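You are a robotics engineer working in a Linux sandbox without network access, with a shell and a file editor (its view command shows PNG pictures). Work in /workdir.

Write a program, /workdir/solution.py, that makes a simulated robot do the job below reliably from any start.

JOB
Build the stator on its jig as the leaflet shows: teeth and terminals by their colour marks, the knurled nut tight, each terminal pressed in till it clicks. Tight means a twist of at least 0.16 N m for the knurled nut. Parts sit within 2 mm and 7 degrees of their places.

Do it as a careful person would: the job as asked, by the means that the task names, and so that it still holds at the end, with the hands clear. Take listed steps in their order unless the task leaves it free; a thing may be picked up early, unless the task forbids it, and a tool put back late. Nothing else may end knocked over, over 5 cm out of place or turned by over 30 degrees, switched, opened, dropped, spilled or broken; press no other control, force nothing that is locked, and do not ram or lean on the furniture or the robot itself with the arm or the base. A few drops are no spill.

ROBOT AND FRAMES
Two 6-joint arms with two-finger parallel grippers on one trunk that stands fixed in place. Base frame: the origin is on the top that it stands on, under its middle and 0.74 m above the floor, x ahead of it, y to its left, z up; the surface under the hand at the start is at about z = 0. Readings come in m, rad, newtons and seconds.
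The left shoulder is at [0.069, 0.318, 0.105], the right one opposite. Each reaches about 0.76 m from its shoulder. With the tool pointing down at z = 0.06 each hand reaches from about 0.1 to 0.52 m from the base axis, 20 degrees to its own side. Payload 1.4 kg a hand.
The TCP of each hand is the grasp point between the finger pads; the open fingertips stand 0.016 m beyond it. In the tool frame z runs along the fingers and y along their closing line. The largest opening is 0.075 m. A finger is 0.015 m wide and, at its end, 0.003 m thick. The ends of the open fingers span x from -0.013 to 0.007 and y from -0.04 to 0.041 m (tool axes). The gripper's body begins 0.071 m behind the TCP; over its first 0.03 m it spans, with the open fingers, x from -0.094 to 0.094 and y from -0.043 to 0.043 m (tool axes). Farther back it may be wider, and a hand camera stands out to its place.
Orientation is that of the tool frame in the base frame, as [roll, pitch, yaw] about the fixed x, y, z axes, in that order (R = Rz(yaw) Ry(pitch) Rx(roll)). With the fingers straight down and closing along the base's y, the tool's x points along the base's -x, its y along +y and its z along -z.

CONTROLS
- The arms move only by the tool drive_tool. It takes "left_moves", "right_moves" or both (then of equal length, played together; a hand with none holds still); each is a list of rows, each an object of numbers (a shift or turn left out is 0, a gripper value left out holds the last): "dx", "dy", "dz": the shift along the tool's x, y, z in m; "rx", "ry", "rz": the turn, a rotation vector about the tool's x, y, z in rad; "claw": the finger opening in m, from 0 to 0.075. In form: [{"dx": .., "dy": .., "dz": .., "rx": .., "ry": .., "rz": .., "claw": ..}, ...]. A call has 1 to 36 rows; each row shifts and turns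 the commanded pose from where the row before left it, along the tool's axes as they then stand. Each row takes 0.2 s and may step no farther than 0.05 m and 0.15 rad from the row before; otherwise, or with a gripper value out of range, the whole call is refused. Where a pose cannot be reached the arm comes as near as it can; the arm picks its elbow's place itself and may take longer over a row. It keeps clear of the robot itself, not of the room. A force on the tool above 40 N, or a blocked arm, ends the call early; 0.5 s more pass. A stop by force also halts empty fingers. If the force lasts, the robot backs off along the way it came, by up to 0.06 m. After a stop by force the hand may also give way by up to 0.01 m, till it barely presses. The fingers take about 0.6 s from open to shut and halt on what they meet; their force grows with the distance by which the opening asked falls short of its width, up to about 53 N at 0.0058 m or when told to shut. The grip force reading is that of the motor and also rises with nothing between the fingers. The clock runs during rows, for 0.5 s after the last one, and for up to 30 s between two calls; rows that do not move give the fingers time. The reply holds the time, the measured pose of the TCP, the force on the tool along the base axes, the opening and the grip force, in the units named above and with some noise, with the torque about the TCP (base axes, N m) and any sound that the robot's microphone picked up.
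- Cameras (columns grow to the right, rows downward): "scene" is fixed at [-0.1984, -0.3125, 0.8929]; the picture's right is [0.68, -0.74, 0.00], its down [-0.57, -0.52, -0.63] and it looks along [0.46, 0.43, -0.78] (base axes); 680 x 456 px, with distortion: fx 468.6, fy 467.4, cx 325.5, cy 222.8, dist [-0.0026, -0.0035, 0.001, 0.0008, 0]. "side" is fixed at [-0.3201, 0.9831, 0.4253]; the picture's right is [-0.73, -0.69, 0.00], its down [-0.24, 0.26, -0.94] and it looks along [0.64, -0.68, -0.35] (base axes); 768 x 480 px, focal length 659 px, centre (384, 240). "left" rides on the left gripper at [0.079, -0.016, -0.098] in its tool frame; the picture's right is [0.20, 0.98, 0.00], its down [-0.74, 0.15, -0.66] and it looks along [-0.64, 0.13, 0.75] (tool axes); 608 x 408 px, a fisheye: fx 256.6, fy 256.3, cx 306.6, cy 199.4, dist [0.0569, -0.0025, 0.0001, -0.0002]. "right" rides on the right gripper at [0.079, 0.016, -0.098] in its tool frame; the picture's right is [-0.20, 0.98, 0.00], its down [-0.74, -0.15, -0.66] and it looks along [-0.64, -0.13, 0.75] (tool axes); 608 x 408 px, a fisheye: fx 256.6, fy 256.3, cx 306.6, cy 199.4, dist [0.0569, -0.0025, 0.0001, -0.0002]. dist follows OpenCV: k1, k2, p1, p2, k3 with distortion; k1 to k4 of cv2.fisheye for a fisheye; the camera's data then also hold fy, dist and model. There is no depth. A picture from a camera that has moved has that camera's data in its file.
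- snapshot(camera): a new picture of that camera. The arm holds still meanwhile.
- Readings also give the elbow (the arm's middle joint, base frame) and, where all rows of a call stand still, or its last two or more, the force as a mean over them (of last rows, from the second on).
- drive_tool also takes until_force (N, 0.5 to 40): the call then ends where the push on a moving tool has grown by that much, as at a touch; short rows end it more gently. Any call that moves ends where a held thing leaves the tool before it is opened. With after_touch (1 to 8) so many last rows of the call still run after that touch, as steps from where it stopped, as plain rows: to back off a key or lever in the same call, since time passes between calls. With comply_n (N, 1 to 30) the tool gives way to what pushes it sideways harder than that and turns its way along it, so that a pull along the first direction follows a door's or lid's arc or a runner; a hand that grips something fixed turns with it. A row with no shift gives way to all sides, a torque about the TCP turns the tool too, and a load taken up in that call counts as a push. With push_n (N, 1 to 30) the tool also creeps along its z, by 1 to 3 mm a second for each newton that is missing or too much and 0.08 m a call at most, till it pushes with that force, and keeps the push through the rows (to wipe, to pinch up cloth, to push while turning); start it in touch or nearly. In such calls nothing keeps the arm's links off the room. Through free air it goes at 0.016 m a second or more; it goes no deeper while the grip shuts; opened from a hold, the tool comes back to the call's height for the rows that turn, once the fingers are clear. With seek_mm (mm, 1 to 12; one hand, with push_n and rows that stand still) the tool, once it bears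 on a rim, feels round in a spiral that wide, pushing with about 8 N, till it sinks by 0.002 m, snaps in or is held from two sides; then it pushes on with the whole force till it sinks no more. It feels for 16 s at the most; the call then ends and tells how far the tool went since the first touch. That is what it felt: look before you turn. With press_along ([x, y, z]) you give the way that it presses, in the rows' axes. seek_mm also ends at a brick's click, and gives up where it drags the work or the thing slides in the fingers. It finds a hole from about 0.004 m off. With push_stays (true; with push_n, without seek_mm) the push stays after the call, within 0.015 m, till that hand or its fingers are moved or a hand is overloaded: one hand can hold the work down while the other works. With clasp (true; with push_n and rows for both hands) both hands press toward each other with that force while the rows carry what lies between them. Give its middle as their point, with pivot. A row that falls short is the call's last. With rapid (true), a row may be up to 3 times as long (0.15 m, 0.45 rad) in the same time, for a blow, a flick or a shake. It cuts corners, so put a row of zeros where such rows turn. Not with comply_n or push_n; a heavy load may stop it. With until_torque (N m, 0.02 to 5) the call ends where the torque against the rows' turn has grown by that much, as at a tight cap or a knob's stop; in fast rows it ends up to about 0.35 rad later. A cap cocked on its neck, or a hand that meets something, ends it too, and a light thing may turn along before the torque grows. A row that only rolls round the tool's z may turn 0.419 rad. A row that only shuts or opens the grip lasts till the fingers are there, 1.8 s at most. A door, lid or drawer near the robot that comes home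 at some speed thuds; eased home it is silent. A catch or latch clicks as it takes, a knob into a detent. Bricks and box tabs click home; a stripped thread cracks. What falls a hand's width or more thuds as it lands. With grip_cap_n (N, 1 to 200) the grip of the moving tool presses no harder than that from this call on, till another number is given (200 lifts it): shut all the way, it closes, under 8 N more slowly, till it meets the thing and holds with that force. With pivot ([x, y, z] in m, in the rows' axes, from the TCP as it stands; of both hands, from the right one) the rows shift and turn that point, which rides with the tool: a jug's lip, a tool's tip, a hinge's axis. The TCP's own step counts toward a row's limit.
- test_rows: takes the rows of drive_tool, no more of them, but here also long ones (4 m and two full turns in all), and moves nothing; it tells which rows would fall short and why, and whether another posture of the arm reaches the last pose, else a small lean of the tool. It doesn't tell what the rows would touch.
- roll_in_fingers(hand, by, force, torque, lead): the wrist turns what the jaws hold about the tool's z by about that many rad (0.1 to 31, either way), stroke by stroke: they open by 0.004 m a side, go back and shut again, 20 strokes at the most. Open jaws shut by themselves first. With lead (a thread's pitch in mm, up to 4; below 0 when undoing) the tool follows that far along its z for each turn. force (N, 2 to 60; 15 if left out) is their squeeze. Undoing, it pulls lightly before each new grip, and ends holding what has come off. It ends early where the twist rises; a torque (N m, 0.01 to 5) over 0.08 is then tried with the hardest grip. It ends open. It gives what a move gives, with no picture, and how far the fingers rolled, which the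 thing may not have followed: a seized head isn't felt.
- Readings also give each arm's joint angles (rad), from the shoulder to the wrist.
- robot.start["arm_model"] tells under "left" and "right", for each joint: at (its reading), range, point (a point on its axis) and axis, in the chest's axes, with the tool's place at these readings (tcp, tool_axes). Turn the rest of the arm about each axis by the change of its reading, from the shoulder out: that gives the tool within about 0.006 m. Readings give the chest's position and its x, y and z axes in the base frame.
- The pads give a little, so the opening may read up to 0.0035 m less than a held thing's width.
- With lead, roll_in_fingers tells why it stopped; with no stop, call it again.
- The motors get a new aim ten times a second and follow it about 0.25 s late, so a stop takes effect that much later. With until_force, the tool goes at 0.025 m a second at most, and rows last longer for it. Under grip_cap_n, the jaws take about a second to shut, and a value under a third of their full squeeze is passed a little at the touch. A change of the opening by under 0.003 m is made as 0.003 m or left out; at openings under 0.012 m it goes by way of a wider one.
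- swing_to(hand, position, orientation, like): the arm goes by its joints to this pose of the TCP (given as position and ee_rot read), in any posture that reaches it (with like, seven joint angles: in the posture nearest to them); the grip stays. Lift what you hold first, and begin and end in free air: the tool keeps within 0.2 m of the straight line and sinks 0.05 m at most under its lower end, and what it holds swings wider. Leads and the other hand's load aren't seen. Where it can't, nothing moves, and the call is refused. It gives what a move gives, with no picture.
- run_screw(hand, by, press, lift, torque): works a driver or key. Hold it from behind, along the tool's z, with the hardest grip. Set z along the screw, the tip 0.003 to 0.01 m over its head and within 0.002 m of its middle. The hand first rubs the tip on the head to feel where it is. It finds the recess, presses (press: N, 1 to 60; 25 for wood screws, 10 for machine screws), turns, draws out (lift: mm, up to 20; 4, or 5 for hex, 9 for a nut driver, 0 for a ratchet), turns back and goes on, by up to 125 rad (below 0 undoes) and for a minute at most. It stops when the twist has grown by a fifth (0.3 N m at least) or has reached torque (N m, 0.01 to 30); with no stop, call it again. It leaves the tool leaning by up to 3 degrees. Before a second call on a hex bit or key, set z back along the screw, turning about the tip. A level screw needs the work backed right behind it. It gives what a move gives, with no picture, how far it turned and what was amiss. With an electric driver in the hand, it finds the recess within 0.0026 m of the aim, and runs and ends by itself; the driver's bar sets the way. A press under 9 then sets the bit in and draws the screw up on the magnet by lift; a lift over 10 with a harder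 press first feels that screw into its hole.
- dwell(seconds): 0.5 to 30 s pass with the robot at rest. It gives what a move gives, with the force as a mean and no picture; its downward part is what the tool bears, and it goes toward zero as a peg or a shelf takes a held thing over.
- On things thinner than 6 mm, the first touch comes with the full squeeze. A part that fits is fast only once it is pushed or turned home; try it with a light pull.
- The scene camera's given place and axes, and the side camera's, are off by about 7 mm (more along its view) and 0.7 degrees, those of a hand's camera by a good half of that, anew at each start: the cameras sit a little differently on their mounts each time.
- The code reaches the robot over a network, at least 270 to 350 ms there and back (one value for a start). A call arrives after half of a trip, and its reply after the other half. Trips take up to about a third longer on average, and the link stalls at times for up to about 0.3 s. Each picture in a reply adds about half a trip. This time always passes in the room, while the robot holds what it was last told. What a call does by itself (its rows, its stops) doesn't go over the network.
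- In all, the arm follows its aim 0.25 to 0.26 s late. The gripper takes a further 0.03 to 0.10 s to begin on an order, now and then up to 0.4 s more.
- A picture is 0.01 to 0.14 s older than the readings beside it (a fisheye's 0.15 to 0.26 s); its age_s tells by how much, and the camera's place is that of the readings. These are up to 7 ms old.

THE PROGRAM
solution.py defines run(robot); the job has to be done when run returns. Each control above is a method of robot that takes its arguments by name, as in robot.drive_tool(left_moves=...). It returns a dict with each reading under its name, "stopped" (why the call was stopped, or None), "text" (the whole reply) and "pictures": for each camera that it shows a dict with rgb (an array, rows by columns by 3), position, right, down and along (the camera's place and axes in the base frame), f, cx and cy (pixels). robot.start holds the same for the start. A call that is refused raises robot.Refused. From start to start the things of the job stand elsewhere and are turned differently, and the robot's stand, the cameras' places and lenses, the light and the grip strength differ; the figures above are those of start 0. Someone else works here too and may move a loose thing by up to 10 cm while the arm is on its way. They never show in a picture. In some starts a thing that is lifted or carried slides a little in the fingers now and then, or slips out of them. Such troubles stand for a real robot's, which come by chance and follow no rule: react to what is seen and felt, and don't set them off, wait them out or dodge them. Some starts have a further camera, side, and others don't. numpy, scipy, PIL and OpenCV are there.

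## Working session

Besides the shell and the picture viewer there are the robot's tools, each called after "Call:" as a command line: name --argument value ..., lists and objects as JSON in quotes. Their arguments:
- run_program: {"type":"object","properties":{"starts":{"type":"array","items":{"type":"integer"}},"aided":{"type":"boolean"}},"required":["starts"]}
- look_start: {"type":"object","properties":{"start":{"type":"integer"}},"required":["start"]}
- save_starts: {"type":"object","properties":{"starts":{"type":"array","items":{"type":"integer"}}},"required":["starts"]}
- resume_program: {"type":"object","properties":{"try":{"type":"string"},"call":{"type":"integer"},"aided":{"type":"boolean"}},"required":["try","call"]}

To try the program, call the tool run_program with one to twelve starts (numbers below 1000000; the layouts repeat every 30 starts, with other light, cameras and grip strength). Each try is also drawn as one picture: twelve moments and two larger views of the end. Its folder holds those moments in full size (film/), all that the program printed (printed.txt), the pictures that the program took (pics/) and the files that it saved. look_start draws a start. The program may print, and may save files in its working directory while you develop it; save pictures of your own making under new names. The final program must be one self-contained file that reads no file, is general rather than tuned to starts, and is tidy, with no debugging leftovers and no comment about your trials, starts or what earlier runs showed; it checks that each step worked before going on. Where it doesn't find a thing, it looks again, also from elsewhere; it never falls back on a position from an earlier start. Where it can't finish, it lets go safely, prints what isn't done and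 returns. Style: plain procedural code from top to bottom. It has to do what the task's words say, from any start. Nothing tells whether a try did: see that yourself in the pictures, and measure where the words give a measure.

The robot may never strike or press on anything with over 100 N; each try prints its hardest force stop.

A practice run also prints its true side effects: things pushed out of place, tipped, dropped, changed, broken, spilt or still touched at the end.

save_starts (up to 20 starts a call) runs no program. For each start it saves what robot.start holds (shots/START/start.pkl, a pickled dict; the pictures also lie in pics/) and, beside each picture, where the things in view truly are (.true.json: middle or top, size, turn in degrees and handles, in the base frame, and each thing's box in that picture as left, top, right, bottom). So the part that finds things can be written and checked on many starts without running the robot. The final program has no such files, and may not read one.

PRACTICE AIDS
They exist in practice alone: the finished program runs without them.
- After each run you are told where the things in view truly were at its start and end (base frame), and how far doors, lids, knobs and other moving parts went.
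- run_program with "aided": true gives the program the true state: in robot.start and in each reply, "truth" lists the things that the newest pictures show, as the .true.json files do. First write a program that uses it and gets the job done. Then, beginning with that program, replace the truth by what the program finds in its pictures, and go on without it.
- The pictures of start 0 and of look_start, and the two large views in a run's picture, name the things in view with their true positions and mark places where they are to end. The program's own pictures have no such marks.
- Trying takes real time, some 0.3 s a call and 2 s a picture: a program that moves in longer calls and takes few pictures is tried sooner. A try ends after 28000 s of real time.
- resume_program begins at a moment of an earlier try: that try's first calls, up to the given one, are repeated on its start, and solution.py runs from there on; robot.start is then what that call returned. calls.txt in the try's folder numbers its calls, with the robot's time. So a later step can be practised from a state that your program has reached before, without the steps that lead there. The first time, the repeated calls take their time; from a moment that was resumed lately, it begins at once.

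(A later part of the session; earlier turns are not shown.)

```bash
cd /workdir && cat src/c_vision.py src/e_finding.py
```

```text
# ---------------------------------------------------------------- pictures

LENS = {}
ERROR = {hand: np.zeros(17) for hand in SIDE}    # joint offsets, camera mount, shift and lean of the arm's foot
WHITE = {hand: np.ones(3, np.float32) for hand in SIDE}


def project(X):
    r = np.hypot(X[..., 0], X[..., 1]) + 1e-12
    angle = np.arctan2(r, X[..., 2])
    k, a2 = LENS['dist'], angle * angle
    scale = angle * (1 + a2 * (k[0] + a2 * (k[1] + a2 * (k[2] + a2 * k[3])))) / r
    return np.stack([LENS['f'] * X[..., 0] * scale + LENS['cx'], LENS['fy'] * X[..., 1] * scale + LENS['cy']], -1)


def unproject(uv):
    x, y = (uv[..., 0] - LENS['cx']) / LENS['f'], (uv[..., 1] - LENS['cy']) / LENS['fy']
    k, bent = LENS['dist'], np.hypot(x, y) + 1e-12
    angle = bent
    for _ in range(8):
        a2 = angle * angle
        angle = bent / (1 + a2 * (k[0] + a2 * (k[1] + a2 * (k[2] + a2 * k[3]))))
    return np.stack([x / bent * np.sin(angle), y / bent * np.sin(angle), np.cos(angle)], -1)


def mount(hand, error=None):
    """The hand camera in the tool frame."""
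    s = SIDE[hand]
    T = shift(0.0787, -0.0162 * s, -0.0979)
    axes = np.array([[0.2027 * s, 0.9792, 0], [-0.739, 0.153 * s, -0.656], [-0.6425, 0.133 * s, 0.7545]])
    T[:3, :3] = Rotation.from_matrix(axes.T).as_matrix()
    return T @ twist((ERROR[hand] if error is None else error)[6:12])


def foot_error(hand, error):
    return foot(hand) @ twist([*error[12:17], 0]) @ inv(foot(hand))


def tool_pose(hand, q, error=None):
    """Where the tool truly is at these joint readings."""
    error = ERROR[hand] if error is None else error
    return foot_error(hand, error) @ forward(hand, q + error[:6])


def joints_for(hand, T):
    """The joint readings at which the tool truly has this pose."""
    return inverse(hand, inv(foot_error(hand, ERROR[hand])) @ T) - ERROR[hand][:6]


def pixels(view, points):
    return project(apply(inv(view['camera']), points))


def sample(image, uv, how=cv2.INTER_LINEAR):
    flat = np.resize(uv.reshape(-1, 2).astype(np.float32), (uv.size // 2048 + 1, 1024, 2))
    values = cv2.remap(image, flat, None, how, borderMode=cv2.BORDER_CONSTANT)
    return values.reshape(-1, *image.shape[2:])[:uv.size // 2].reshape(uv.shape[:-1] + image.shape[2:])


# ---------------------------------------------------------------- fitting a shape to the edges in pictures

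def edge_channels():
    """For each pair of materials, the colour direction in which their border shows; zero where only brightness tells."""
    chroma = TINT - TINT.mean(1, keepdims=True)
    W = chroma[:, None] - chroma[None]
    off_copper = unit(np.cross([1, 1, 1], TINT[COPPER]))
    for a in (RED, YELLOW):
        for b in (COPPER, BRASS):
            W[a, b] = off_copper * np.sign(off_copper @ W[a, b])
            W[b, a] = -W[a, b]
    W[YELLOW, BRASS], W[BRASS, YELLOW] = TINT[YELLOW] - TINT[BRASS], TINT[BRASS] - TINT[YELLOW]
    W[DARK, METAL], W[DARK, BACKGROUND], W[METAL, DARK] = -1, -1, 1
    return unit(W)


CHANNEL = edge_channels()
PIXEL_STEP = 0.25


def outline(model, eye):
    """The visible borders of a shape: points, outward directions, lengths and the materials on both sides."""
    points, along, left, right = model['edges'].transpose(1, 0, 2)
    rays = points - eye
    rim = ((rays * left).sum(1) < 0) != ((rays * right).sum(1) < 0)
    points, along, rays = points[rim], along[rim], rays[rim]
    out = np.cross(along, unit(rays))
    length = norm(out, axis=1)
    out = unit(out) * np.sign((out * (left + right)[rim]).sum(1))[:, None]
    nudge = out * norm(rays, axis=1)[:, None]
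    inside, outside = first_hit(model, eye, rays - 0.0002 * nudge)[0], first_hit(model, eye, rays + 0.0016 * nudge)[0]
    inner, outer = model['material'][inside], model['material'][outside]
    keep = (inside == model['owner'][rim]) & (inner != outer)
    return points[keep], out[keep], length[keep], inner[keep], outer[keep]


def edge_profiles(model, pose, view, spread, pivot, others, slip=0.0):
    """Edge strength across each visible border, and how the border moves with a change of pose about the pivot."""
    to_camera = inv(view['camera']) @ pose
    points, out, length, inner, outer = outline(model, inv(to_camera)[:3, 3])
    X = apply(to_camera, points)
    uv = project(X)
    seen = sample(view['open'], uv) > 0.99
    for other, place in others:
        T = inv(place) @ view['camera']
        seen[seen] = first_hit(other, T[:3, 3], (X[seen] + 0.5 * MM * out[seen] @ to_camera[:3, :3].T) @ T[:3, :3].T)[1] > 0.995
    if seen.sum() < 8:
        return None
    X, uv, out, length = X[seen], uv[seen], out[seen] @ to_camera[:3, :3].T, length[seen]
    across = unit(project(X + 1e-4 * out) - uv)
    pull = np.stack([((project(X + 1e-5 * e) - uv) * across).sum(1) / 1e-5 for e in np.eye(3)], 1)
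    frame = inv(view['camera']) @ pivot
    pull, arm = pull @ frame[:3, :3], (X - frame[:3, 3]) @ frame[:3, :3]
    J = np.c_[pull, np.cross(arm, pull)]
    reach = np.ceil(np.clip(2.5 * norm(J * spread, axis=1).max(), 3, 40))
    offsets = np.arange(-reach - 1, reach + 1.01, PIXEL_STEP)
    colour = sample(view['image'], (uv + slip)[:, None] + offsets[:, None] * across[:, None], cv2.INTER_CUBIC)
    change, channel = colour[:, :-8] - colour[:, 8:], CHANNEL[inner[seen], outer[seen]]
    strength = np.where(channel.any(1)[:, None], np.maximum(np.einsum('nsk,nk->ns', change, channel), 0), np.abs(change.mean(2)))
    weight = np.minimum(length * LENS['f'] / norm(X, axis=1), 4.0)
    return dict(J=J, strength=strength, offsets=offsets[4:-4], weight=weight, uv=uv, across=across)


def edge_score(p, moves, blur, most):
    """The edge strength under the borders, for each of several moves of them (in pixels, across each border)."""
    every = slice(None, None, 1 + len(p['J']) // most)
    soft = cv2.GaussianBlur(np.tanh(p['strength'][every] / 25).astype(np.float32), (25, 1), blur / PIXEL_STEP)
    index = np.clip((moves[0] @ moves[1][every].T - p['offsets'][0]) / PIXEL_STEP + 0.5, 0, soft.shape[1] - 1)
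    return soft[np.arange(len(soft)), index.astype(int)] @ p['weight'][every] * every.step


def coarse_step(profiles, spread, room):
    """The change of pose that lays the borders on the strongest edges, by a narrowing random search."""
    rng = np.random.default_rng(0)
    best, size = np.zeros((1, 6)), 1.2
    for blur in (1.5, 1.0, 0.6, 0.4):
        tries = np.r_[best, best[rng.integers(len(best), size=500)] + size * rng.standard_normal((500, 6))]
        score = -0.004 * ((tries + room) ** 2).sum(1) * sum(p['weight'].sum() for p in profiles)
        score += sum(edge_score(p, (tries * spread, p['J']), blur, 500 // len(profiles)) for p in profiles)
        best, size = tries[np.argsort(-score)[:12]], size * 0.4
    return best[0] * spread


def best_slip(p):
    """The small shift in the picture that makes up for that camera's own error."""
    tries = grid(*[np.arange(-2.5, 2.6, 0.5)] * 2)
    return tries[(edge_score(p, (tries, p['across']), 0.6, 200) - 0.004 * p['weight'].sum() * (tries ** 2).sum(1)).argmax()]


def nearest_edges(p, width):
    """For each border point, the offset of the best edge near it and the trust in that edge."""
    strength, rows = p['strength'], np.arange(len(p['J']))
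    peak = (strength[:, 1:-1] >= strength[:, :-2]) & (strength[:, 1:-1] > strength[:, 2:])
    i = (strength[:, 1:-1] * peak * np.exp(-0.5 * (p['offsets'][1:-1] / width) ** 2)).argmax(1) + 1
    a, b, c = strength[rows, i - 1], strength[rows, i], strength[rows, i + 1]
    offset = p['offsets'][i] + PIXEL_STEP * np.clip(0.5 * (a - c) / np.minimum(a - 2 * b + c, -1e-6), -1, 1)
    return offset, np.clip((b * peak[rows, i - 1] - 4) / 16, 0, 1) / (1 + (offset / (0.6 * width)) ** 2)


def fit(model, pose, views, spread, pivot=None, others=(), search=2):
    """Fit a pose to the pictures. spread: how unsure it is along and about the pivot's axes.
    Gives the pose and the share of its borders that lie on an edge."""
    pivot = shift(*apply(pose, model['skin']).mean(0)) if pivot is None else pivot
    spread, total, slips = np.array(spread, float) + 1e-7, np.zeros(6), np.zeros((len(views), 2))
    stiffness = 1e9 if len(views) == 1 else 2.0
    for stage in ['search'] * search + ['slip'] * (len(views) > 1) + [1.2, 0.8]:
        place = pivot @ twist(total) @ inv(pivot) @ pose
        unsure = spread * (0.4 if total.any() else 1.0) * (stage == 'search')
        profiles = [edge_profiles(model, place, v, unsure, pivot @ shift(*total[:3]), others, slip) for v, slip in zip(views, slips)]
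        profiles, seen = [p for p in profiles if p], [i for i, p in enumerate(profiles) if p]
        if not profiles:
            return pose, 0.0
        if stage == 'search':
            total = total + coarse_step(profiles, unsure, total / spread)
        elif stage == 'slip':
            slips[seen] = [best_slip(p) for p in profiles]
        else:
            found = [nearest_edges(p, stage) for p in profiles]
            firm, now = np.r_[1 / spread ** 2, np.full(2 * len(seen), stiffness)], np.r_[total, slips[seen].ravel()]
            A = np.c_[np.concatenate([p['J'] for p in profiles]), block_diag(*[p['across'] for p in profiles])]
            offset, trust, weight = np.concatenate([(*f, p['weight']) for f, p in zip(found, profiles)], axis=1)
            step = np.zeros(len(now))
            for _ in range(3):
                w = trust * weight / (1 + ((offset - A @ step) / stage) ** 2)
                step = np.linalg.solve(A.T @ (A * w[:, None]) + np.diag(firm), A.T @ (w * offset) - firm * now)
            total, slips[seen] = (now + step)[:6], (now + step)[6:].reshape(-1, 2)
    return pivot @ twist(total) @ inv(pivot) @ pose, trust @ weight / weight.sum()


# ---------------------------------------------------------------- finding the things

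def lying(roll, height, pitch=0.0, anchor=0.03):
    """A long part on its side, turned by roll about its length, with the point at anchor along it over the origin."""
    return shift(z=height) @ ry(np.pi / 2 - pitch) @ rz(roll) @ shift(z=-anchor)


UPRIGHT = np.eye(4)[None]
TOOTH_SIDES = [(0.0, 0.0127), (np.pi, 0.0087), (1.84, 0.0094), (-1.84, 0.0094)]
FALLEN_TOOTH = np.array([lying(roll, height + abs(np.sin(pitch)) * (anchor if pitch > 0 else 0.06 - anchor), pitch, anchor)
                         for roll, height in TOOTH_SIDES for pitch in (0, 0.3, -0.3) for anchor in (0.005, 0.055)])
FALLEN_TERMINAL = lying(0, 0.006, anchor=0.019)

# how each kind may rest, its turns to try, what gives it away (a spot of its paint or round rims: height, radius), and the least proof
SIGNS = [
    dict(kind='tray', rests=UPRIGHT, turns=np.radians(np.arange(0, 180, 10)), spot=(0.012, 0.06), paint=DARK, unsure=0.006, proof=(0.5, 0.2), sure=0.9),
    dict(kind='holder', rests=UPRIGHT, turns=np.radians(np.arange(0, 180, 10)), spot=(0.015, 0.035), paint=PAPER, unsure=0.012, proof=(0.5, 0.2)),
    dict(kind='board', rests=UPRIGHT, turns=around(36), spot=(0.002, 0.065), paint=GREEN, unsure=0.006, proof=(0.5, 0.1)),
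    dict(kind='sleeve', rests=UPRIGHT, turns=around(72)[:36], rims=[(0.03, 0.0527), (0.03, 0.059), (0, 0.059)], proof=(0.5, 0.1)),
    dict(kind='tooth', rests=UPRIGHT, turns=around(24), spot=(0.057, 0.007), guesses=5, proof=(0.55, 0.18)),
    dict(kind='nut', rests=UPRIGHT, turns=np.zeros(1), spot=(0.018, 0.012), paint=BRASS, proof=(0.6, 0.2)),
    dict(kind='tooth', rests=FALLEN_TOOTH, turns=around(36), spot=(0.012, 0.007), guesses=8, proof=(0.55, 0.22)),
    dict(kind='terminal', rests=FALLEN_TERMINAL[None], turns=around(24), spot=(0.006, 0.007), proof=(0.6, 0.22)),
    dict(kind='tooth', rests=FALLEN_TOOTH, turns=around(36), spot=(0.03, 0.007), guesses=8, proof=(0.55, 0.22)),
    dict(kind='terminal', rests=FALLEN_TERMINAL[None], turns=around(24), spot=(0.023, 0.007), proof=(0.6, 0.22)),
    dict(kind='mandrel', rests=UPRIGHT, turns=np.zeros(1), rims=[(0.051, 0.029), (0, 0.029)], proof=(0.2, 0.15))]
TELLING = np.array([3, 3, 3, 1.5, 1.5, 1, 0.5, 1, 0.1, 1], np.float32)
FLAT = ('tray', 'holder')
CELL = 0.002
SURE = 0.62
TABLE = (0.34, 0.59)    # how far the table is searched, ahead of and beside the jig


def likeness(view):
    """For each material, how much each pixel looks like it (0 to 255)."""
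    if 'likeness' not in view:
        image = cv2.GaussianBlur(view['image'], (0, 0), 0.7)
        chroma, level = (image @ np.array([1, np.exp(2j * np.pi / 3), np.exp(-2j * np.pi / 3)], np.complex64)), image.max(2)
        vivid = np.clip((np.abs(chroma) / (level + 20) - 0.1) / 0.18, 0, 1)
        layers = [vivid * np.exp(-(np.angle(chroma * np.exp(-1j * np.radians(hue), dtype=np.complex64)) / np.radians(width)) ** 4)
                  for hue, width in ((0, 13), (47, 12), (220, 35), (20, 17), (36, 11), (140, 40))]
        layers += [(1 - vivid) * np.clip((level - edge) / span, 0, 1) for edge, span in ((135, -45), (100, -30), (60, 30), (170, 25))]
        view['likeness'] = (255 * np.array(layers)).astype(np.uint8)
    return view['likeness']


def agreement(model, poses, views, mask='open'):
    """For each pose, how well the colours in the pictures match the model's, and how many pixels of it show."""
    matched, shown = np.zeros((2, len(poses)))
    for view in views:
        T = (inv(view['camera']) @ poses).astype(np.float32)
        toward = -np.einsum('nji,nj->ni', T[:, :3, :3], apply(T, model['middle'][None])[:, 0])
        column, row = np.moveaxis(np.clip(project(apply(T, model['dots'].astype(np.float32))) + 0.5, 0, (607, 407)).astype(int), -1, 0)
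        weight = model['shows'][(toward @ SIGHT_LINES.T).argmax(1)] * TELLING[model['paint']] * view[mask][row, column]
        weight *= LENS['f'] ** 2 / (toward ** 2).sum(1, keepdims=True)
        matched += (weight * likeness(view)[model['paint'], row, column]).sum(1) / 255
        shown += weight.sum(1)
    return matched / (shown + 20), shown


def from_above(views, cells, z, layer):
    """The mean over the pictures of some layer, laid on a level plane; near pictures count most."""
    total, weights = 0, 2.0
    for view in views:
        points = np.dstack([cells, np.full(cells.shape[:2], z)]).astype(np.float32)
        if (z, cells.shape) not in view['planes']:
            view['planes'][z, cells.shape] = project(apply(inv(view['camera']).astype(np.float32), points)).astype(np.float32)
        uv = view['planes'][z, cells.shape]
        distance = ((points - view['camera'][:3, 3].astype(np.float32)) ** 2).sum(2)
        weight = cv2.erode(cv2.remap(view['free'], uv, None, cv2.INTER_NEAREST), None) * (distance < 0.3) / distance
        total, weights = total + weight * layer(view, uv), weights + weight
    return total / weights


def slopes(view, uv):
    """Edges as complex numbers that turn twice as fast as they do, so that light-to-dark counts like dark-to-light."""
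    grey = cv2.remap(view['image'][..., 1].copy(), uv, None, cv2.INTER_LINEAR)
    slope = cv2.Sobel(grey, -1, 0, 1) + 1j * cv2.Sobel(grey, -1, 1, 0)
    return slope ** 2 / (np.abs(slope) ** 2 + 30 ** 2)


def hints(sign, colour, views, cells):
    """Places where a thing of this kind may be, the likeliest first."""
    if 'rims' in sign:
        offsets = np.tensordot([1, 1j], np.mgrid[-32:33, -32:33], 1) * CELL
        cue = 0
        for z, radius in sign['rims']:
            rim = np.exp(-((np.abs(offsets) - radius) / (1.3 * CELL)) ** 2)
            rim, edges = rim * np.exp(2j * np.angle(offsets)) / rim.sum(), from_above(views, cells, z, slopes)
            cue = cue + cv2.filter2D(edges.real, -1, rim.real) + cv2.filter2D(edges.imag, -1, rim.imag)
    else:
        (z, radius), cells = sign['spot'], cells[::2, ::2]
        paint = sign.get('paint', colour)
        cue = from_above(views, cells, z, lambda view, uv: cv2.remap(likeness(view)[paint], uv, None, cv2.INTER_LINEAR) / np.float32(255))
        cue, wide = cv2.GaussianBlur(cue, (0, 0), radius / CELL / 4), int(2.2 * radius / CELL + 3)
        cue = cue - cv2.dilate(cv2.erode(cue, np.ones((wide, wide))), np.ones((wide + 8, wide + 8)))
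    peaks = (cue >= cv2.dilate(cue, np.ones((5, 5)))) & (cue > 0.04)
    return cells[peaks][np.argsort(-cue[peaks])]


def best_views(views, point, count, mask='open'):
    """The nearest pictures that show a point."""
    patch = point + grid([-0.012, 0.012], [-0.012, 0.012], [0.0])
    showing = [v for v in views if sample(v[mask], pixels(v, patch)).sum() > 2.5 and norm(v['camera'][:3, 3] - point) < 0.6]
    return sorted(showing, key=lambda v: norm(v['camera'][:3, 3] - point))[:count]


def middle(thing):
    return apply(thing['pose'], thing['model']['middle'])


def gain(model, poses, views):
    """How many pixels each pose explains, less those that speak against it."""
    share, shown = agreement(model, poses, views, 'free')
    return (share - 0.3) * (shown if model['hull'].max() < 0.065 and model['hull'][:, 2].max() > 0.025 else shown > 0)


def polish(model, pose, views, spread):
    """Improve a pose's gain by a narrowing random search."""
    rng, pivot = np.random.default_rng(0), shift(*apply(pose, model['middle']))
    best = np.zeros((1, 6))
    for size in (1.0, 0.7, 0.35):
        tries = np.r_[best, best[rng.integers(len(best), size=100)] + size * rng.standard_normal((100, 6)) * spread]
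        poses = pivot @ twist(tries.T) @ inv(pivot) @ pose
        gains = gain(model, poses, views)
        best = tries[np.argsort(-gains)[:5]]
    return poses[gains.argmax()]


def neighbours(thing, reach=0.14):
    return [(t['model'], t['pose']) for t in THINGS if t is not thing and t['pose'] is not None and norm(middle(t) - middle(thing)) < reach]


def is_upright(pose):
    return pose[2, 2] > 0.95


def rivals(thing, views, thorough):
    """Other poses in which a thing looks much the same: turned round, end for end, or on another of its sides."""
    model, pose = thing['model'], thing['pose']
    about = pose @ shift(*model['middle'] * [1, 1, 1.1 if thing['kind'] == 'terminal' else 1])
    if is_upright(pose):
        turned = about @ rz(around(36)) @ inv(about) @ pose
        shares = agreement(model, turned, views)[0]
        return unlike(turned, shares * (shares > shares[0] - 0.05) * np.r_[9, np.ones(35)], 2 if thing['kind'] in ('tooth', 'board') else 1, model)[1:]
    if thing['kind'] != 'tooth' or not thorough:
        return [] if thing['sure'] else [about @ rx(np.pi) @ inv(about) @ pose]
    centre, heading, pitch = apply(pose, np.array([0, 0, 0.03])), np.arctan2(pose[1, 2], pose[0, 2]), np.arcsin(pose[2, 2])
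    places = [(way, shift(*centre[:2]) @ rz(heading + (way < 0) * np.pi)) for way in (1, -1)]
    flat = [place @ lying(roll, ground(centre[:2]) + height) for _, place in places for roll, height in TOOTH_SIDES]
    return flat + [place @ lying(roll, centre[2], way * pitch) for way, place in places for roll, _ in TOOTH_SIDES if abs(pitch) > 0.08]


def settle(thing, views, unsure=0.003, thorough=False):
    """Fit a resting thing, and its rivals, to the pictures. Gives the share of its borders and of its colours that match."""
    model, others = thing['model'], neighbours(thing)
    lean = 0.004 if is_upright(thing['pose']) else 0.06 if thing['kind'] == 'tooth' else 0.01
    spread = [unsure, unsure, 0.7 * unsure if thorough or lean > 0.05 else 0.0008, lean, lean, 0.1]
    fits = [fit(model, thing['pose'], views, spread, others=others)]
    fits += [fit(model, pose, views, spread, others=others) for pose in rivals(dict(thing, pose=fits[0][0]), views, thorough)]
    shares = agreement(model, np.array([pose for pose, _ in fits]), views, 'free')[0]
    if thorough and len(fits) > 1: dbg('rivals', np.round([f[1] for f in fits], 2), shares.round(2))
    (thing['pose'], support), share = max(zip(fits, shares), key=lambda f: f[0][1] + 0.4 * f[1])
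    return support, share


def blot(views, model, pose):
    """Mark the pixels that a known thing covers."""
    for view in views:
        if np.linalg.solve(view['camera'], pose[:, 3])[2] > 0:
            for corners in model['corners']:
                hull = cv2.convexHull(pixels(view, apply(pose, corners)).round().astype(np.int32))
                cv2.fillConvexPoly(view['free'], hull, 0)
                cv2.polylines(view['free'], [hull], True, 0, 2)


def find_things(views, centre, half):
    """Search a patch of the table, in these pictures, for every thing whose place isn't known."""
    axes = [np.arange(c - h, c + h, CELL) for c, h in zip(centre, half)]
    cells = grid(*axes).reshape(len(axes[0]), -1, 2)
    for view in views:
        view.update(free=view['open'].copy(), planes={})
    blot(views, MARK_SPOTS, JIG['pose'])
    for thing in THINGS:
        if thing['pose'] is not None and thing['kind'] not in FLAT:
            blot(views, thing['model'], thing['pose'])
    for sign in SIGNS:
        for colour in (None, RED, YELLOW, BLUE):
            missing = [t for t in THINGS if t['pose'] is None and (t['kind'], t['colour']) == (sign['kind'], colour)]
            if missing:
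                match_hints(sign, missing, hints(sign, colour, views, cells), views)
    for view in views:
        view['planes'] = {}


def unlike(poses, scores, count, model):
    """The best few poses that differ clearly from one another."""
    chosen, corners = [], apply(poses, model['hull'] - model['middle'])
    while len(chosen) < count and scores.max(initial=0) > 0:
        chosen.append(poses[scores.argmax()])
        scores = scores * (norm(corners - corners[scores.argmax()], axis=2).mean(1) > 0.009)
    return chosen


def has_room(model, pose):
    points = apply(pose, model['outer'])
    return min(gap_to(surroundings(), points[None])[0], points[:, 2].min()) > -0.004


def best_pose_at(sign, thing, place, views):
    """The likeliest pose of a thing at a hinted place and its merit, if the pictures bear it out."""
    model, near = thing['model'], best_views(views, place, 5, 'free')
    lean = 0.1 if len(sign['rests']) > 1 else 0.0
    spread = np.array([sign.get('unsure', 0.003)] * 2 + [lean / 50, lean, lean, 0.15])
    base = 0.0 if sign['kind'] in FLAT else ground(place[:2])
    poses = shift(*place[:2], base) @ compose(rz(sign['turns']), sign['rests'])
    if not lean:
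        first = polish(model, poses[gain(model, poses, near[:4]).argmax()], near[:4], spread)
        poses = np.r_[poses, shift(*apply(first, model['middle'])[:2], base) @ rz(sign['turns']) @ shift(*-model['middle'][:2])]
    guesses = np.array([polish(model, pose, near[:4], spread)
                        for pose in unlike(poses, gain(model, poses, near[:4]), sign.get('guesses', 1), model)]).reshape(-1, 4, 4)
    gains = gain(model, guesses, near) * (agreement(model, guesses, near, 'free')[0] > 0.9 * sign['proof'][0])
    best = (0.0, None)
    for pose in unlike(guesses, gains * (gains > 0.55 * gains.max(initial=0)), 4, model):
        guess = dict(thing, pose=pose)
        support, share = settle(guess, near, sign.get('unsure', 0.003))
        apart = has_room(model, guess['pose'])
        TRACE.append((thing['name'], middle(guess), share, support, apart, len(near), np.degrees(np.arctan2(*guess['pose'][[1, 0], 0]))))
        if share > sign['proof'][0] and support > sign['proof'][1] and apart and support + 0.4 * share > best[0]:
            best = (support + 0.4 * share, guess['pose'])
    return best


def ground(xy):
    """The height of the table, or of the flat thing on it, at a point."""
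    flats = [JIG] + [t for t in THINGS if t['kind'] in FLAT and t['pose'] is not None]
    return max(0.0, *(1 - first_hit(t['model'], apply(inv(t['pose']), np.r_[xy, 1.0]), -t['pose'][2:3, :3])[1][0] for t in flats))


def match_hints(sign, missing, places, views):
    """Give the missing things of one kind their poses: the sure ones at once, the doubtful ones by merit."""
    def accept(merit, pose):
        thing = missing.pop(0)
        thing.update(merit=merit, pose=pose)
        blot(views if thing['kind'] not in FLAT else [], thing['model'], pose)

    height, findings = (sign.get('rims') or [sign.get('spot')])[0][0], []
    places = [np.r_[xy, max(height, ground(xy) + 0.005)] for xy in places[:40]]
    for place in [p for p in places if gap_to(FIXTURES, p[None, None])[0] > 0][:3 * len(missing) + 5]:
        findings.append(best_pose_at(sign, missing[0], place, views))
        if findings[-1][0] > sign.get('sure', SURE):
            accept(*findings.pop())
        if not missing:
            return
    for merit, pose in sorted(findings, key=lambda finding: -finding[0]):
        if missing and merit and has_room(missing[0]['model'], pose):
            accept(merit, pose)


def find_leaflet(views, jig):
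    """The leaflet stands behind the jig and leans back: its pose, from its white lower edge."""
    xs, ys = np.arange(0.38, 0.66, 0.003), jig[1, 3] + np.arange(-0.4, 0.4, 0.003)
    cells = grid(xs, ys).reshape(len(xs), -1, 2)
    for view in views:
        view.update(free=view['open'], planes={})
    white = from_above(views, cells, 0.004, lambda view, uv: cv2.remap(likeness(view)[PAPER], uv, None, cv2.INTER_LINEAR) / 255)
    tries = grid(np.arange(0.42, 0.6, 0.003), jig[1, 3] + np.arange(-0.15, 0.15, 0.006), np.radians(np.arange(-16, 17, 2)))
    poses = shift(tries[:, 0], tries[:, 1]) @ rz(tries[:, 2])
    sheet = grid([0.004, 0.01], np.linspace(-0.205, 0.205, 30), [0.0])
    beside = np.r_[sheet * [-1, 1, 1], np.tile(grid([0.004, 0.01], [-0.225, -0.218, 0.218, 0.225], [0.0]), (2, 1))]
    inside, outside = (sample(white, ((apply(poses, p)[..., :2] - cells[0, 0]) / 0.003)[..., ::-1]).sum(1) for p in (sheet, beside))
    return poses[(inside - outside).argmax()] if (inside - outside).max() > 15 else None


def list_things():
    def add(kind, colour, model, count=1):
        name = kind if colour is None else f'{COLOUR_NAMES[colour]} {kind}'
        THINGS.extend(dict(name=name, kind=kind, colour=colour, model=model, pose=None, near=None, merit=0.0, sure=False, fitted=False, failures=0, shunned=[]) for _ in range(count))

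    for colour in (RED, YELLOW, BLUE):
        add('tooth', colour, tooth(colour), 4)
        add('terminal', colour, terminal(colour))
    for kind, model in (('sleeve', sleeve()), ('mandrel', mandrel()), ('board', board()), ('nut', nut())):
        add(kind, None, model)
    add('tray', None, part([(box(-54.5, 54.5, 68.6, 0, 12), DARK)], 3 * MM), 2)
    add('holder', None, part([(box(-20, 20, 55, 0, 15), PAPER)], 2 * MM))


SPOTS = [(rod(4.5, 24, 24.4, x / MM, y / MM, 16), colour) for (x, y, _), colour in zip(MARKS, MARK_COLOURS)]
MARK_SPOTS = shape(SPOTS)
JIG = dict(model=shape([(box(-84, 84, 84, 0, 10), STEEL), (rod(72, 10, 24, sides=48), METAL)], 3 * MM), pose=None)
LEAFLET = dict(model=shape([([(x, y, z) for x, z in ((0, 0), (95, 305), (200, 0)) for y in (-216, 216)], PAPER)], 10 * MM), pose=None)
TRACE = []
```

```bash
cd /workdir && grep -v "travel\|home" runs/029_start2/debug.txt | cut -c1-230 | tail -50; cat t49.py
```

```text
[646] resumed (np.float64(0.03401111268150494), '/workdir/runs/024_start2/ck_645.pkl')
[649] rivals [0.61 0.73] [0.95 0.97]
[649] inspect blue terminal 0.73 0.967 (-2.8 0.0 31.0 | 179.2 0.0 -0.1)
[649] PLAN right blue terminal [ 0.433 -0.38   0.01 ] lying 0 19 [0.299 0.063 0.08 ]
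[651] inspect blue terminal 0.576 0.922 (-3.1 -1.6 -0.5 | 0.2 0.2 0.0)
[654] down 0.0 [-0.0001  0.0004 -0.    ] [-0.3, -1.4, 1.1]
[655] down 0.003 [ 0.0001  0.     -0.0007] [-0.1, 0.5, 6.0]
[656] down 0.006 [-0.     -0.0002 -0.0008] [-3.7, 0.1, 8.0]
[658] inspect blue terminal 0.373 0.543 (-0.3 2.3 0.5 | 0.9 0.2 0.0)
[658] grip off (0.1 0.3 -0.3 | 0.5 -0.3 0.5)
[659] shut 0.011 57.8
[661] load 0 [0.38 0.35] [0.41 0.48] (-0.6 -0.0 0.1 | 0.0 0.7 -0.0)
[663] load 0 [0.37 0.38] [0.79 0.76] (0.4 -0.2 0.3 | 0.1 0.1 -0.0)
[663] locate 0.486 (-1.3 -1.5 0.9 | -0.1 0.1 -0.0)
[663] board 0.324 (1.3 0.8 1.1 | -0.2 0.1 0.8) mandrel[0.29, 0.026, 0.065]-55/0 board[0.29, 0.025, 0.084]-89/0 nut[0.29, 0.026, 0.102]-70/0
[665] locate 0.338 (-0.7 -1.3 0.5 | -0.0 0.0 0.1)
[665] board 0.359 (1.5 0.3 1.6 | -0.2 0.1 1.2) mandrel[0.29, 0.026, 0.065]-55/0 board[0.29, 0.025, 0.084]-89/0 nut[0.29, 0.026, 0.102]-70/0
[668] watch 1.162 [-0.079   0.9966  0.0229]
[670] == checkpoint over socket t 1273.9
[671]   call drive_tool right {} t 1275.8 F [0.8, 1.4, 1.0] w 0.011 {}
[672] at 0.014 (0.7 -0.4 15.4 | -0.2 -0.1 0.2) board[0.29, 0.025, 0.084]-89/0 blue[0.305, 0.054, 0.107]168/1
[673]   call drive_tool right {} t 1277.6 F [-0.2, -0.4, 0.8] w 0.011 {}
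[674] at 0.012 (-1.8 -0.1 12.5 | 0.2 0.1 -0.0) board[0.29, 0.025, 0.084]-89/0 blue[0.304, 0.054, 0.104]168/0
[675]   call drive_tool right {} t 1279.4 F [0.1, -1.8, 0.4] w 0.011 {}
[676] at 0.01 (0.7 -0.3 11.8 | -0.0 -0.2 0.0) board[0.29, 0.025, 0.084]-90/0 blue[0.305, 0.054, 0.103]168/1
[677]   call drive_tool right {} t 1281.3 F [-0.1, 0.7, 1.3] w 0.011 {}
[678] at 0.008 (1.1 0.4 11.3 | 0.5 -0.2 -0.2) board[0.29, 0.025, 0.084]-90/0 blue[0.306, 0.055, 0.103]168/1
[679]   call drive_tool right {} t 1283.2 F [-0.6, 0.7, 1.5] w 0.011 {}
[680] at 0.006 (-0.5 1.5 10.9 | 0.3 -0.1 0.1) board[0.29, 0.025, 0.084]-89/0 blue[0.306, 0.055, 0.102]168/1
[681]   call drive_tool right {} t 1285.5 F [0.1, 1.5, 3.5] w 0.011 {}
[682] press 6 (-3.1 1.0 3.9 | -0.4 1.2 0.2) board[0.289, 0.025, 0.084]-86/1 blue[0.305, 0.056, 0.097]168/0
[683]   call drive_tool right {} t 1287.6 F [1.2, -0.3, 6.6] w 0.011 {}
[684] press 10 (-4.1 1.1 2.6 | -0.5 1.5 0.3) board[0.289, 0.025, 0.085]-86/2 blue[0.304, 0.056, 0.096]169/1
[685]   call drive_tool right {} t 1289.7 F [0.4, 1.0, 11.5] w 0.011 {}
[686] press 14 (-3.8 0.5 1.9 | -0.5 1.6 0.0) board[0.289, 0.025, 0.085]-86/2 blue[0.304, 0.056, 0.096]169/0
[687]   call drive_tool right {} t 1291.8 F [1.0, 0.5, 14.5] w 0.011 {'heard': 'snap'}
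[688] press 18 (-4.5 0.4 0.1 | -0.8 2.2 0.1) board[0.289, 0.025, 0.085]-86/2 blue[0.305, 0.057, 0.095]169/1
[689]   call drive_tool right {} t 1293.9 F [1.3, 2.3, 20.1] w 0.011 {}
[690] press 22 (-4.7 -0.1 -0.7 | -1.0 2.3 0.2) board[0.289, 0.025, 0.085]-86/2 blue[0.305, 0.057, 0.095]169/1
[691]   call drive_tool right {} t 1296.0 F [2.1, 2.1, 22.3] w 0.011 {}
[692] press 26 (-5.1 -1.6 -2.6 | -1.5 2.4 0.2) board[0.289, 0.025, 0.085]-86/2 blue[0.305, 0.057, 0.095]169/1
[693]   call drive_tool right {} t 1298.1 F [1.5, 1.3, 26.1] w 0.01 {}
[694] press 30 (-5.6 -1.8 -3.5 | -1.6 2.5 0.2) board[0.289, 0.025, 0.085]-86/2 blue[0.305, 0.057, 0.095]169/1
[695]   call drive_tool right {} t 1301.7 F [0.1, -1.6, -1.5] w 0.01 {}
[696]   call drive_tool right {} t 1303.1 F [0.4, -0.6, -1.1] w 0.01 {}
[697]   call drive_tool right {} t 1304.5 F [-1.3, 0.4, -0.4] w 0.021 {}
[698]   call drive_tool right {} t 1306.3 F [-0.2, 0.3, -0.5] w 0.021 {}
[699] board[0.289, 0.026, 0.084]-86/0 blue[0.305, 0.057, 0.096]168/0
[699] END t 1306.3
exec(open('/workdir/dev/showlog.py').read())
import glob
for f in sorted(glob.glob('runs/01[3-5]*/servo.pkl'))+['runs/024_start2/servo.pkl']:
    S=pickle.load(open(f,'rb'))
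    for h in SIDE:
        s=[x for x in S if x[0]==h]; rows=[[] for _ in range(6)]
        for a,b in zip(s,s[1:]):
            if a[1] or b[1] or b[9].sum()>0.25: continue
            dsent=b[4]-a[4]; dj=b[5]-a[5]
            for j in range(6):
                if abs(a[6][j])>0.99 and abs(b[6][j])>0.99 and a[6][j]*b[6][j]<0 and abs(dj[j])>0.001: rows[j].append((dsent[j]-dj[j])*b[6][j]/2)
        print(f[5:15],h,[f'{np.median(r)*1e3:.1f}±{np.std(r)*1e3:.1f}({len(r)})' if len(r)>2 else '-' for r in rows])
S=pickle.load(open('runs/029_start2/servo.pkl','rb'))
s=[x for x in S if x[0]=='right'][-20:-8]
for a,b in zip(s,s[1:]): print(b[1],'want',((b[3]-a[5])*1e3).round(1),'sent',((b[4]-a[4])*1e3).round(1),'got',((b[5]-a[5])*1e3).round(1),'lag',((b[4]-b[5])*1e3).round(1))
```

```bash
cd /workdir && export OMP_NUM_THREADS=1 OPENBLAS_NUM_THREADS=1; python3 t49.py 2>&1 | head -24 | cut -c1-200; awk '/checkpoint run down/{f=1} f' runs/024_start2/debug.txt | grep -v "locate" | cut -c1-200 | head -60
```

```text
014_start0 left ['2.7±1.2(11)', '4.8±4.0(8)', '3.4±4.6(5)', '2.3±4.3(4)', '2.5±1.8(9)', '3.0±1.4(14)']
014_start0 right ['-', '-', '-', '-', '-', '-']
015_start2 left ['2.4±0.6(12)', '5.3±2.9(7)', '3.0±1.6(4)', '2.4±1.5(4)', '2.5±1.5(3)', '1.9±0.9(7)']
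015_start2 right ['2.6±0.7(5)', '6.6±1.6(8)', '3.4±2.1(12)', '3.2±1.9(12)', '2.0±2.2(9)', '2.9±1.3(7)']
024_start2 left ['2.3±0.9(7)', '4.2±1.6(4)', '4.4±1.0(4)', '2.4±2.0(12)', '2.2±1.0(9)', '1.2±1.3(12)']
024_start2 right ['2.3±1.4(15)', '4.1±8.4(17)', '3.8±4.4(21)', '4.1±11.6(26)', '2.5±1.7(16)', '2.2±2.3(25)']
False want [-55.  -28.   41.2 -76.2   4.9 -88. ] sent [-63.6 -36.6  41.2 -76.2   4.9 -88. ] got [-58.5 -17.2  34.1 -69.    3.4 -80.7] lag [  1.4 -10.7   4.4   0.6   4.2  -1.6]
False want [  5.4  -8.2  22.3 -20.9   1.4  -1.3] sent [ 14.   -2.4  22.3 -20.9   1.4   7.3] got [  7.1 -11.4  37.5 -35.6   2.9  -5.3] lag [  8.2  -1.8 -10.8  15.3   2.8  10.9]
False want [ -1.7   3.1 -15.2  14.7  -1.4   4. ] sent [ -9.6   4.7 -17.7  17.4  -8.6   2.4] got [ -4.5   2.6 -16.   18.2  -3.2   6.4] lag [  3.1   0.2 -12.5  14.5  -2.6   7. ]
False want [ 2.8  0.5  0.8 -3.5  1.8 -2.4] sent [ 10.3   0.3   0.5 -10.7   8.8 -10. ] got [ 6.7 -1.6 -4.3 -1.5  1.9 -3.5] lag [ 6.7  2.1 -7.7  5.3  4.3  0.4]
True want [-3.8  3.7 10.6 -9.1 -0.1  1.2] sent [-10.8   2.9  17.2  -8.3  -0.1   0.9] got [-5.1  1.  10.5 -6.8  1.5 -4.7] lag [ 1.   4.1 -1.   3.8  2.6  6.1]
True want [ 1.3  4.5  5.5 -9.4 -1.7  6. ] sent [ 7.   1.7  5.4 -7.1 -8.6  8.5] got [ 5.3  2.2  5.7 -6.6 -3.7 11.8] lag [ 2.8  3.6 -1.3  3.4 -2.2  2.8]
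True want [-3.9  4.1  5.2 -9.8  2.1 -5.8] sent [-6.9  1.8  5.3 -7.1  8.6 -8.4] got [-4.7  1.2  4.6 -7.4  5.4 -7.4] lag [ 0.5  4.1 -0.6  3.7  1.   1.8]
True want [ 0.8  4.7  5.8 -9.5 -3.4  1.7] sent [ 0.2  1.8  5.3 -7.  -8.6  8.5] got [-1.3 -0.2  1.9 -8.2 -0.5  3.1] lag [ 2.   6.1  2.8  4.9 -7.2  7.2]
True want [ 2.2  6.7  9.1 -8.3 -2.9 -1.3] sent [ 8.4  1.9  5.2 -7.   0.  -7.2] got [ 3.9  3.4 -4.1  3.  -0.8 -2.5] lag [ 6.5  4.7 12.1 -5.1 -6.4  2.6]
True want [0. 0. 0. 0. 0. 0.] sent [  2.2  17.1  -3.5  19.1 -87.1  -1.2] got [  0.1   8.3   0.1   1.7 -23.5  -1.1] lag [  8.6  13.5   8.5  12.3 -70.    2.5]
True want [-0.1 -8.3 -0.1 -1.7 23.5  1.1] sent [  0.3  19.4  12.2  -9.1 -65.2   0. ] got [ 1.1  0.9  0.5 -0.1 -4.8 -1.4] lag [   7.8   31.9   20.2    3.3 -130.4    4. ]
[618] == checkpoint run down t 1194.2
[620] board 0.555 (-0.3 -0.0 -1.2 | -0.2 -0.0 -0.6) mandrel[0.29, 0.026, 0.065]-55/0 board[0.289, 0.025, 0.084]-90/0 nut[0.29, 0.026, 0.102]-56/0
[620]    draw -1.63 [-1.6, 1.0, 23.3] 0.11 (2.7 1.2 6.1 | -1.3 0.0 0.1)
[622] board 0.617 (-0.4 0.5 -1.5 | -0.2 0.0 -0.5) mandrel[0.29, 0.026, 0.065]-56/0 board[0.289, 0.025, 0.084]-90/0 nut[0.29, 0.026, 0.102]-60/0
[622]    draw -1.56 [-1.9, 0.8, 22.7] 0.12 (1.2 0.9 4.4 | -1.0 0.0 -0.6)
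[624] board 0.62 (-0.4 0.5 -1.3 | -0.2 0.0 -0.6) mandrel[0.29, 0.026, 0.065]-56/0 board[0.289, 0.025, 0.084]-90/0 nut[0.29, 0.026, 0.102]-64/0
[624]    draw -1.49 [-3.0, 0.3, 22.4] 0.14 (1.2 1.0 4.4 | -1.1 0.2 -0.6)
[626] board 0.631 (-0.2 0.6 -1.2 | -0.2 0.1 -1.0) mandrel[0.29, 0.026, 0.065]-56/0 board[0.289, 0.026, 0.084]-91/0 nut[0.29, 0.026, 0.102]-68/0
[626]    draw -1.42 [-2.4, 1.8, 22.7] 0.16 (1.3 0.4 4.2 | -1.1 0.3 -0.7)
[628] board 0.619 (-0.3 0.7 -0.9 | -0.2 0.1 -2.2) mandrel[0.29, 0.026, 0.065]-57/0 board[0.289, 0.026, 0.084]-92/0 nut[0.29, 0.026, 0.102]-72/0
[628]    draw -1.35 [-1.5, 0.0, 23.2] 0.18 (1.4 1.3 4.3 | -1.1 0.5 -1.0)
[630] board 0.635 (-0.0 0.6 -0.8 | -0.2 0.1 -5.4) mandrel[0.29, 0.026, 0.065]-61/0 board[0.289, 0.026, 0.084]-95/0 nut[0.29, 0.026, 0.102]-76/0
[630]    draw -1.28 [-2.4, 0.8, 22.7] 0.16 (2.3 0.8 4.1 | -0.9 0.5 -0.9)
[632] board 0.643 (-0.6 0.7 0.1 | -0.2 0.1 -1.6) mandrel[0.29, 0.026, 0.065]-57/0 board[0.289, 0.026, 0.084]-91/0 nut[0.29, 0.026, 0.102]-72/0
[634] board 0.659 (-0.9 0.8 0.5 | -0.2 0.1 0.1) mandrel[0.29, 0.026, 0.065]-55/0 board[0.289, 0.026, 0.084]-90/0 nut[0.29, 0.026, 0.102]-70/0
[636] board 0.65 (-0.7 0.8 0.7 | -0.2 0.1 0.3) mandrel[0.29, 0.026, 0.065]-55/0 board[0.289, 0.026, 0.084]-90/0 nut[0.29, 0.026, 0.102]-70/0
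[638] board 0.677 (-0.6 0.5 0.6 | -0.2 0.1 -0.4) mandrel[0.29, 0.026, 0.066]-56/0 board[0.29, 0.025, 0.084]-90/0 nut[0.29, 0.026, 0.102]-71/0
[640] board 0.651 (-0.3 0.2 0.5 | -0.2 0.2 0.1) mandrel[0.29, 0.025, 0.066]-55/0 board[0.29, 0.025, 0.084]-90/0 nut[0.29, 0.025, 0.102]-70/1
[644] board 0.639 (-0.5 0.5 0.4 | -0.2 0.2 0.3) mandrel[0.29, 0.026, 0.065]-55/0 board[0.29, 0.025, 0.084]-89/0 nut[0.29, 0.026, 0.102]-70/0
[645] == checkpoint tight t 1225.3
[645] PLAN right blue terminal [ 0.435 -0.38   0.007] lying 9 None [ 0.205 -0.385  0.006]
[646]    travel left 0.1 (3.2 6.5 -2.6 | -0.2 -0.2 0.5) [-15. -19.  17.  -0.  -2. -16.]
[647]    travel right 1.0 (-6.0 1.8 -1.3 | -0.8 -0.8 -0.5) [  3.   9. -19.   5.  -7.  -0.]
[648] inspect blue terminal 0.61 0.959 (-1.9 1.0 0.2 | -0.1 -0.1 -0.0)
[649]    home [-3.4 -0.4 -3.1]
[650]    home [-1.4  0.3 -0.8]
[651]    home [0.1 0.2 4.1]
[652]    home [0.2 0.4 4. ]
[653]    home [0.2 0.  4. ]
[654] inspect blue terminal 0.513 0.955 (-1.3 -0.8 -0.2 | -0.3 -0.1 -0.0)
[654] grip off (0.3 -0.2 2.1 | 0.1 0.1 -0.3)
[655] shut 0.011 58.1
[657] load 1 [0.34 0.41] [0.95 0.96] (3.1 -0.9 -0.0 | 0.1 -9.8 -0.1)
[658]    travel right 0.6 (0.0 -0.5 1.4 | -0.4 0.3 0.2) [-1. -8.  2. -1. -5.  4.]
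[659] load 1 [0.35 0.44] [0.96 0.97] (3.1 -0.3 0.7 | -1.0 -8.3 -0.1)
[661]   call drive_tool right {} t 1254.7 F [0.4, 0.7, 1.8] w 0.011 {'right hand out of reach, approached as far as the arm can': "row 1 (row 1: the arm would meet the robot's body; short by 0.005 m a
[661] down (-0.2 0.8 8.9 | -0.4 1.7 0.4)
[662]   call drive_tool right {} t 1255.8 F [0.0, -0.1, 0.8] w 0.011 {'right hand out of reach, approached as far as the arm can': "row 1 (row 1: the arm would meet the robot's body; short by 0.005 m 
[665] inspect blue terminal 0.445 0.966 (4.2 0.8 22.8 | -178.8 0.1 0.0)
[665] PLAN right blue terminal [ 0.198 -0.389  0.011] lying 9 None [ 0.205 -0.385  0.006]
[667]    travel right 1.0 (-0.9 -0.4 -1.7 | 0.3 0.1 -0.3) [ 1. -5.  5. -4. -1. -5.]
[668] inspect blue terminal 0.543 0.953 (2.0 -0.6 34.3 | 179.6 -0.1 0.0)
[668] MISHAP the blue terminal lies otherwise than it seemed
[668] PLAN right blue terminal [ 0.202 -0.388  0.009] lying 0 4 [0.299 0.063 0.081]
[669]    travel right 1.0 (-0.1 -1.0 -0.5 | -0.1 -0.1 0.4) [-3.  3. -1. -2. -2. -5.]
[670] inspect blue terminal 0.51 0.888 (-1.4 0.4 -0.2 | -0.0 0.0 0.0)
[671]    home [-0.1  1.6  0.6]
[672]    home [-1.2  0.2  1. ]
[673]    home [-0.7  0.7  0.9]
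[674]    home [-0.5  0.3  0.7]
[675] inspect blue terminal 0.28 0.683 (0.3 0.9 34.5 | 179.6 0.0 -0.0)
[675] grip off (-9.2 -0.6 8.3 | 115.1 -0.5 137.5)
[676] shut 0.011 58.5
[678] load 1 [0.23 0.25] [0.63 0.71] (0.5 1.1 2.4 | 0.2 7.7 0.1)
[679]    travel right 1.0 (2.1 0.7 3.8 | 0.3 -0.2 -0.2) [ 4.  5. -8. -0.  1.  5.]
[680] load 0 [0.27 0.23] [0.73 0.8 ] (-0.1 0.1 0.1 | 0.1 0.7 0.0)
[680] board 0.521 (-2.1 -0.1 0.5 | -0.2 0.2 0.5) mandrel[0.29, 0.026, 0.065]-55/0 board[0.29, 0.025, 0.084]-89/0 nut[0.29, 0.026, 0.102]-70/0
[681]    home [-1.7 -2.7 -1.6]
[682]    home [-0.2  0.2  1. ]
[683] load 0 [0.27 0.31] [0.77 0.36] (-0.1 0.1 0.0 | 0.0 0.3 0.0)
```

```bash
cd /workdir && ls runs | tr '\n' ' '; echo; grep -h "shut" runs/01[345]*/debug.txt | awk '{print FILENAME, $3, $4}' | sort | uniq -c | sort -k3 -n | head -0; for f in runs/013*; do echo $f $(grep shut $f/debug.txt | awk '{print $4}' | head -4); done; for r in 023 022; do echo == $r; grep -h "draw\|board 0" runs/${r}_start2/debug.txt | cut -c1-170 | tail -32; done
```

```text
002_start1 004_start0 005_start2 006_start0 007_start0 008_start1 008_start3 008_start4 008_start6 009_start0 009_start10 009_start12 009_start13 009_start14 009_start15 009_start16 009_start17 009_start19 009_start2 009_start7 009_start8 010_start0 010_start2 011_start0 012_start0 013_start0 013_start1 013_start2 013_start5 013_start9 014_start0 015_start2 016_start0 017_start0 018_start0 019_start0 020_start0 021_start0 022_start0 023_start2 024_start2 025_start2 026_start2 027_start2 028_start2 029_start2 
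runs/013_start0 53.0 52.9 53.4 53.3
runs/013_start1 59.0 58.9 59.5 58.8
runs/013_start2 57.5 57.9 58.4 58.0
runs/013_start5 56.1 56.3 55.9 56.3
runs/013_start9 51.0 50.8 50.5 51.2
== 023
[450] inspect board 0.472 0.801 (-2.1 1.5 6.6 | -0.3 -0.2 0.5)
[456] inspect board 0.448 0.842 (0.2 -1.7 0.7 | -0.2 -0.1 -0.4)
[502] locate board 0.634 (-0.3 -1.9 3.5 | 0.2 -0.2 -0.0)
[504] locate board 0.624 (1.5 -2.5 3.2 | 0.2 -0.2 -0.2)
== 022grep: runs/022_start2/debug.txt: No such file or directory
```

```bash
cd /workdir && cat runs/024_start2/printed.txt | head; ls runs/024_start2; cat runs/024_start2/calls.txt | tail -3; ls shots | head -50 | tr '\n' ' '
```

```text
the blue terminal lies otherwise than it seemed
the yellow terminal lies otherwise than it seemed
the yellow terminal lies otherwise than it seemed
the yellow terminal lies otherwise than it seemed
the yellow terminal lies otherwise than it seemed
the fingers missed the red terminal
the red terminal lies otherwise than it seemed
the red terminal lies otherwise than it seemed
the red terminal lies otherwise than it seemed
the red terminal lies otherwise than it seemed
calls.txt
ck_473.pkl
ck_512.pkl
ck_618.pkl
ck_645.pkl
ck_688.pkl
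ck_706.pkl
ck_766.pkl
ck_784.pkl
ck_864.pkl
ck_882.pkl
debug.txt
film
film.png
log.pkl
pics
printed.txt
servo.pkl
solution.py
880 1629.6 s drive_tool
881 1630.8 s drive_tool
882 1632.6 s drive_tool
0 1 10 11 12 13 14 15 16 17 18 19 2 20 21 22 23 24 25 26 27 28 29 3 4 5 6 7 8 9 
```

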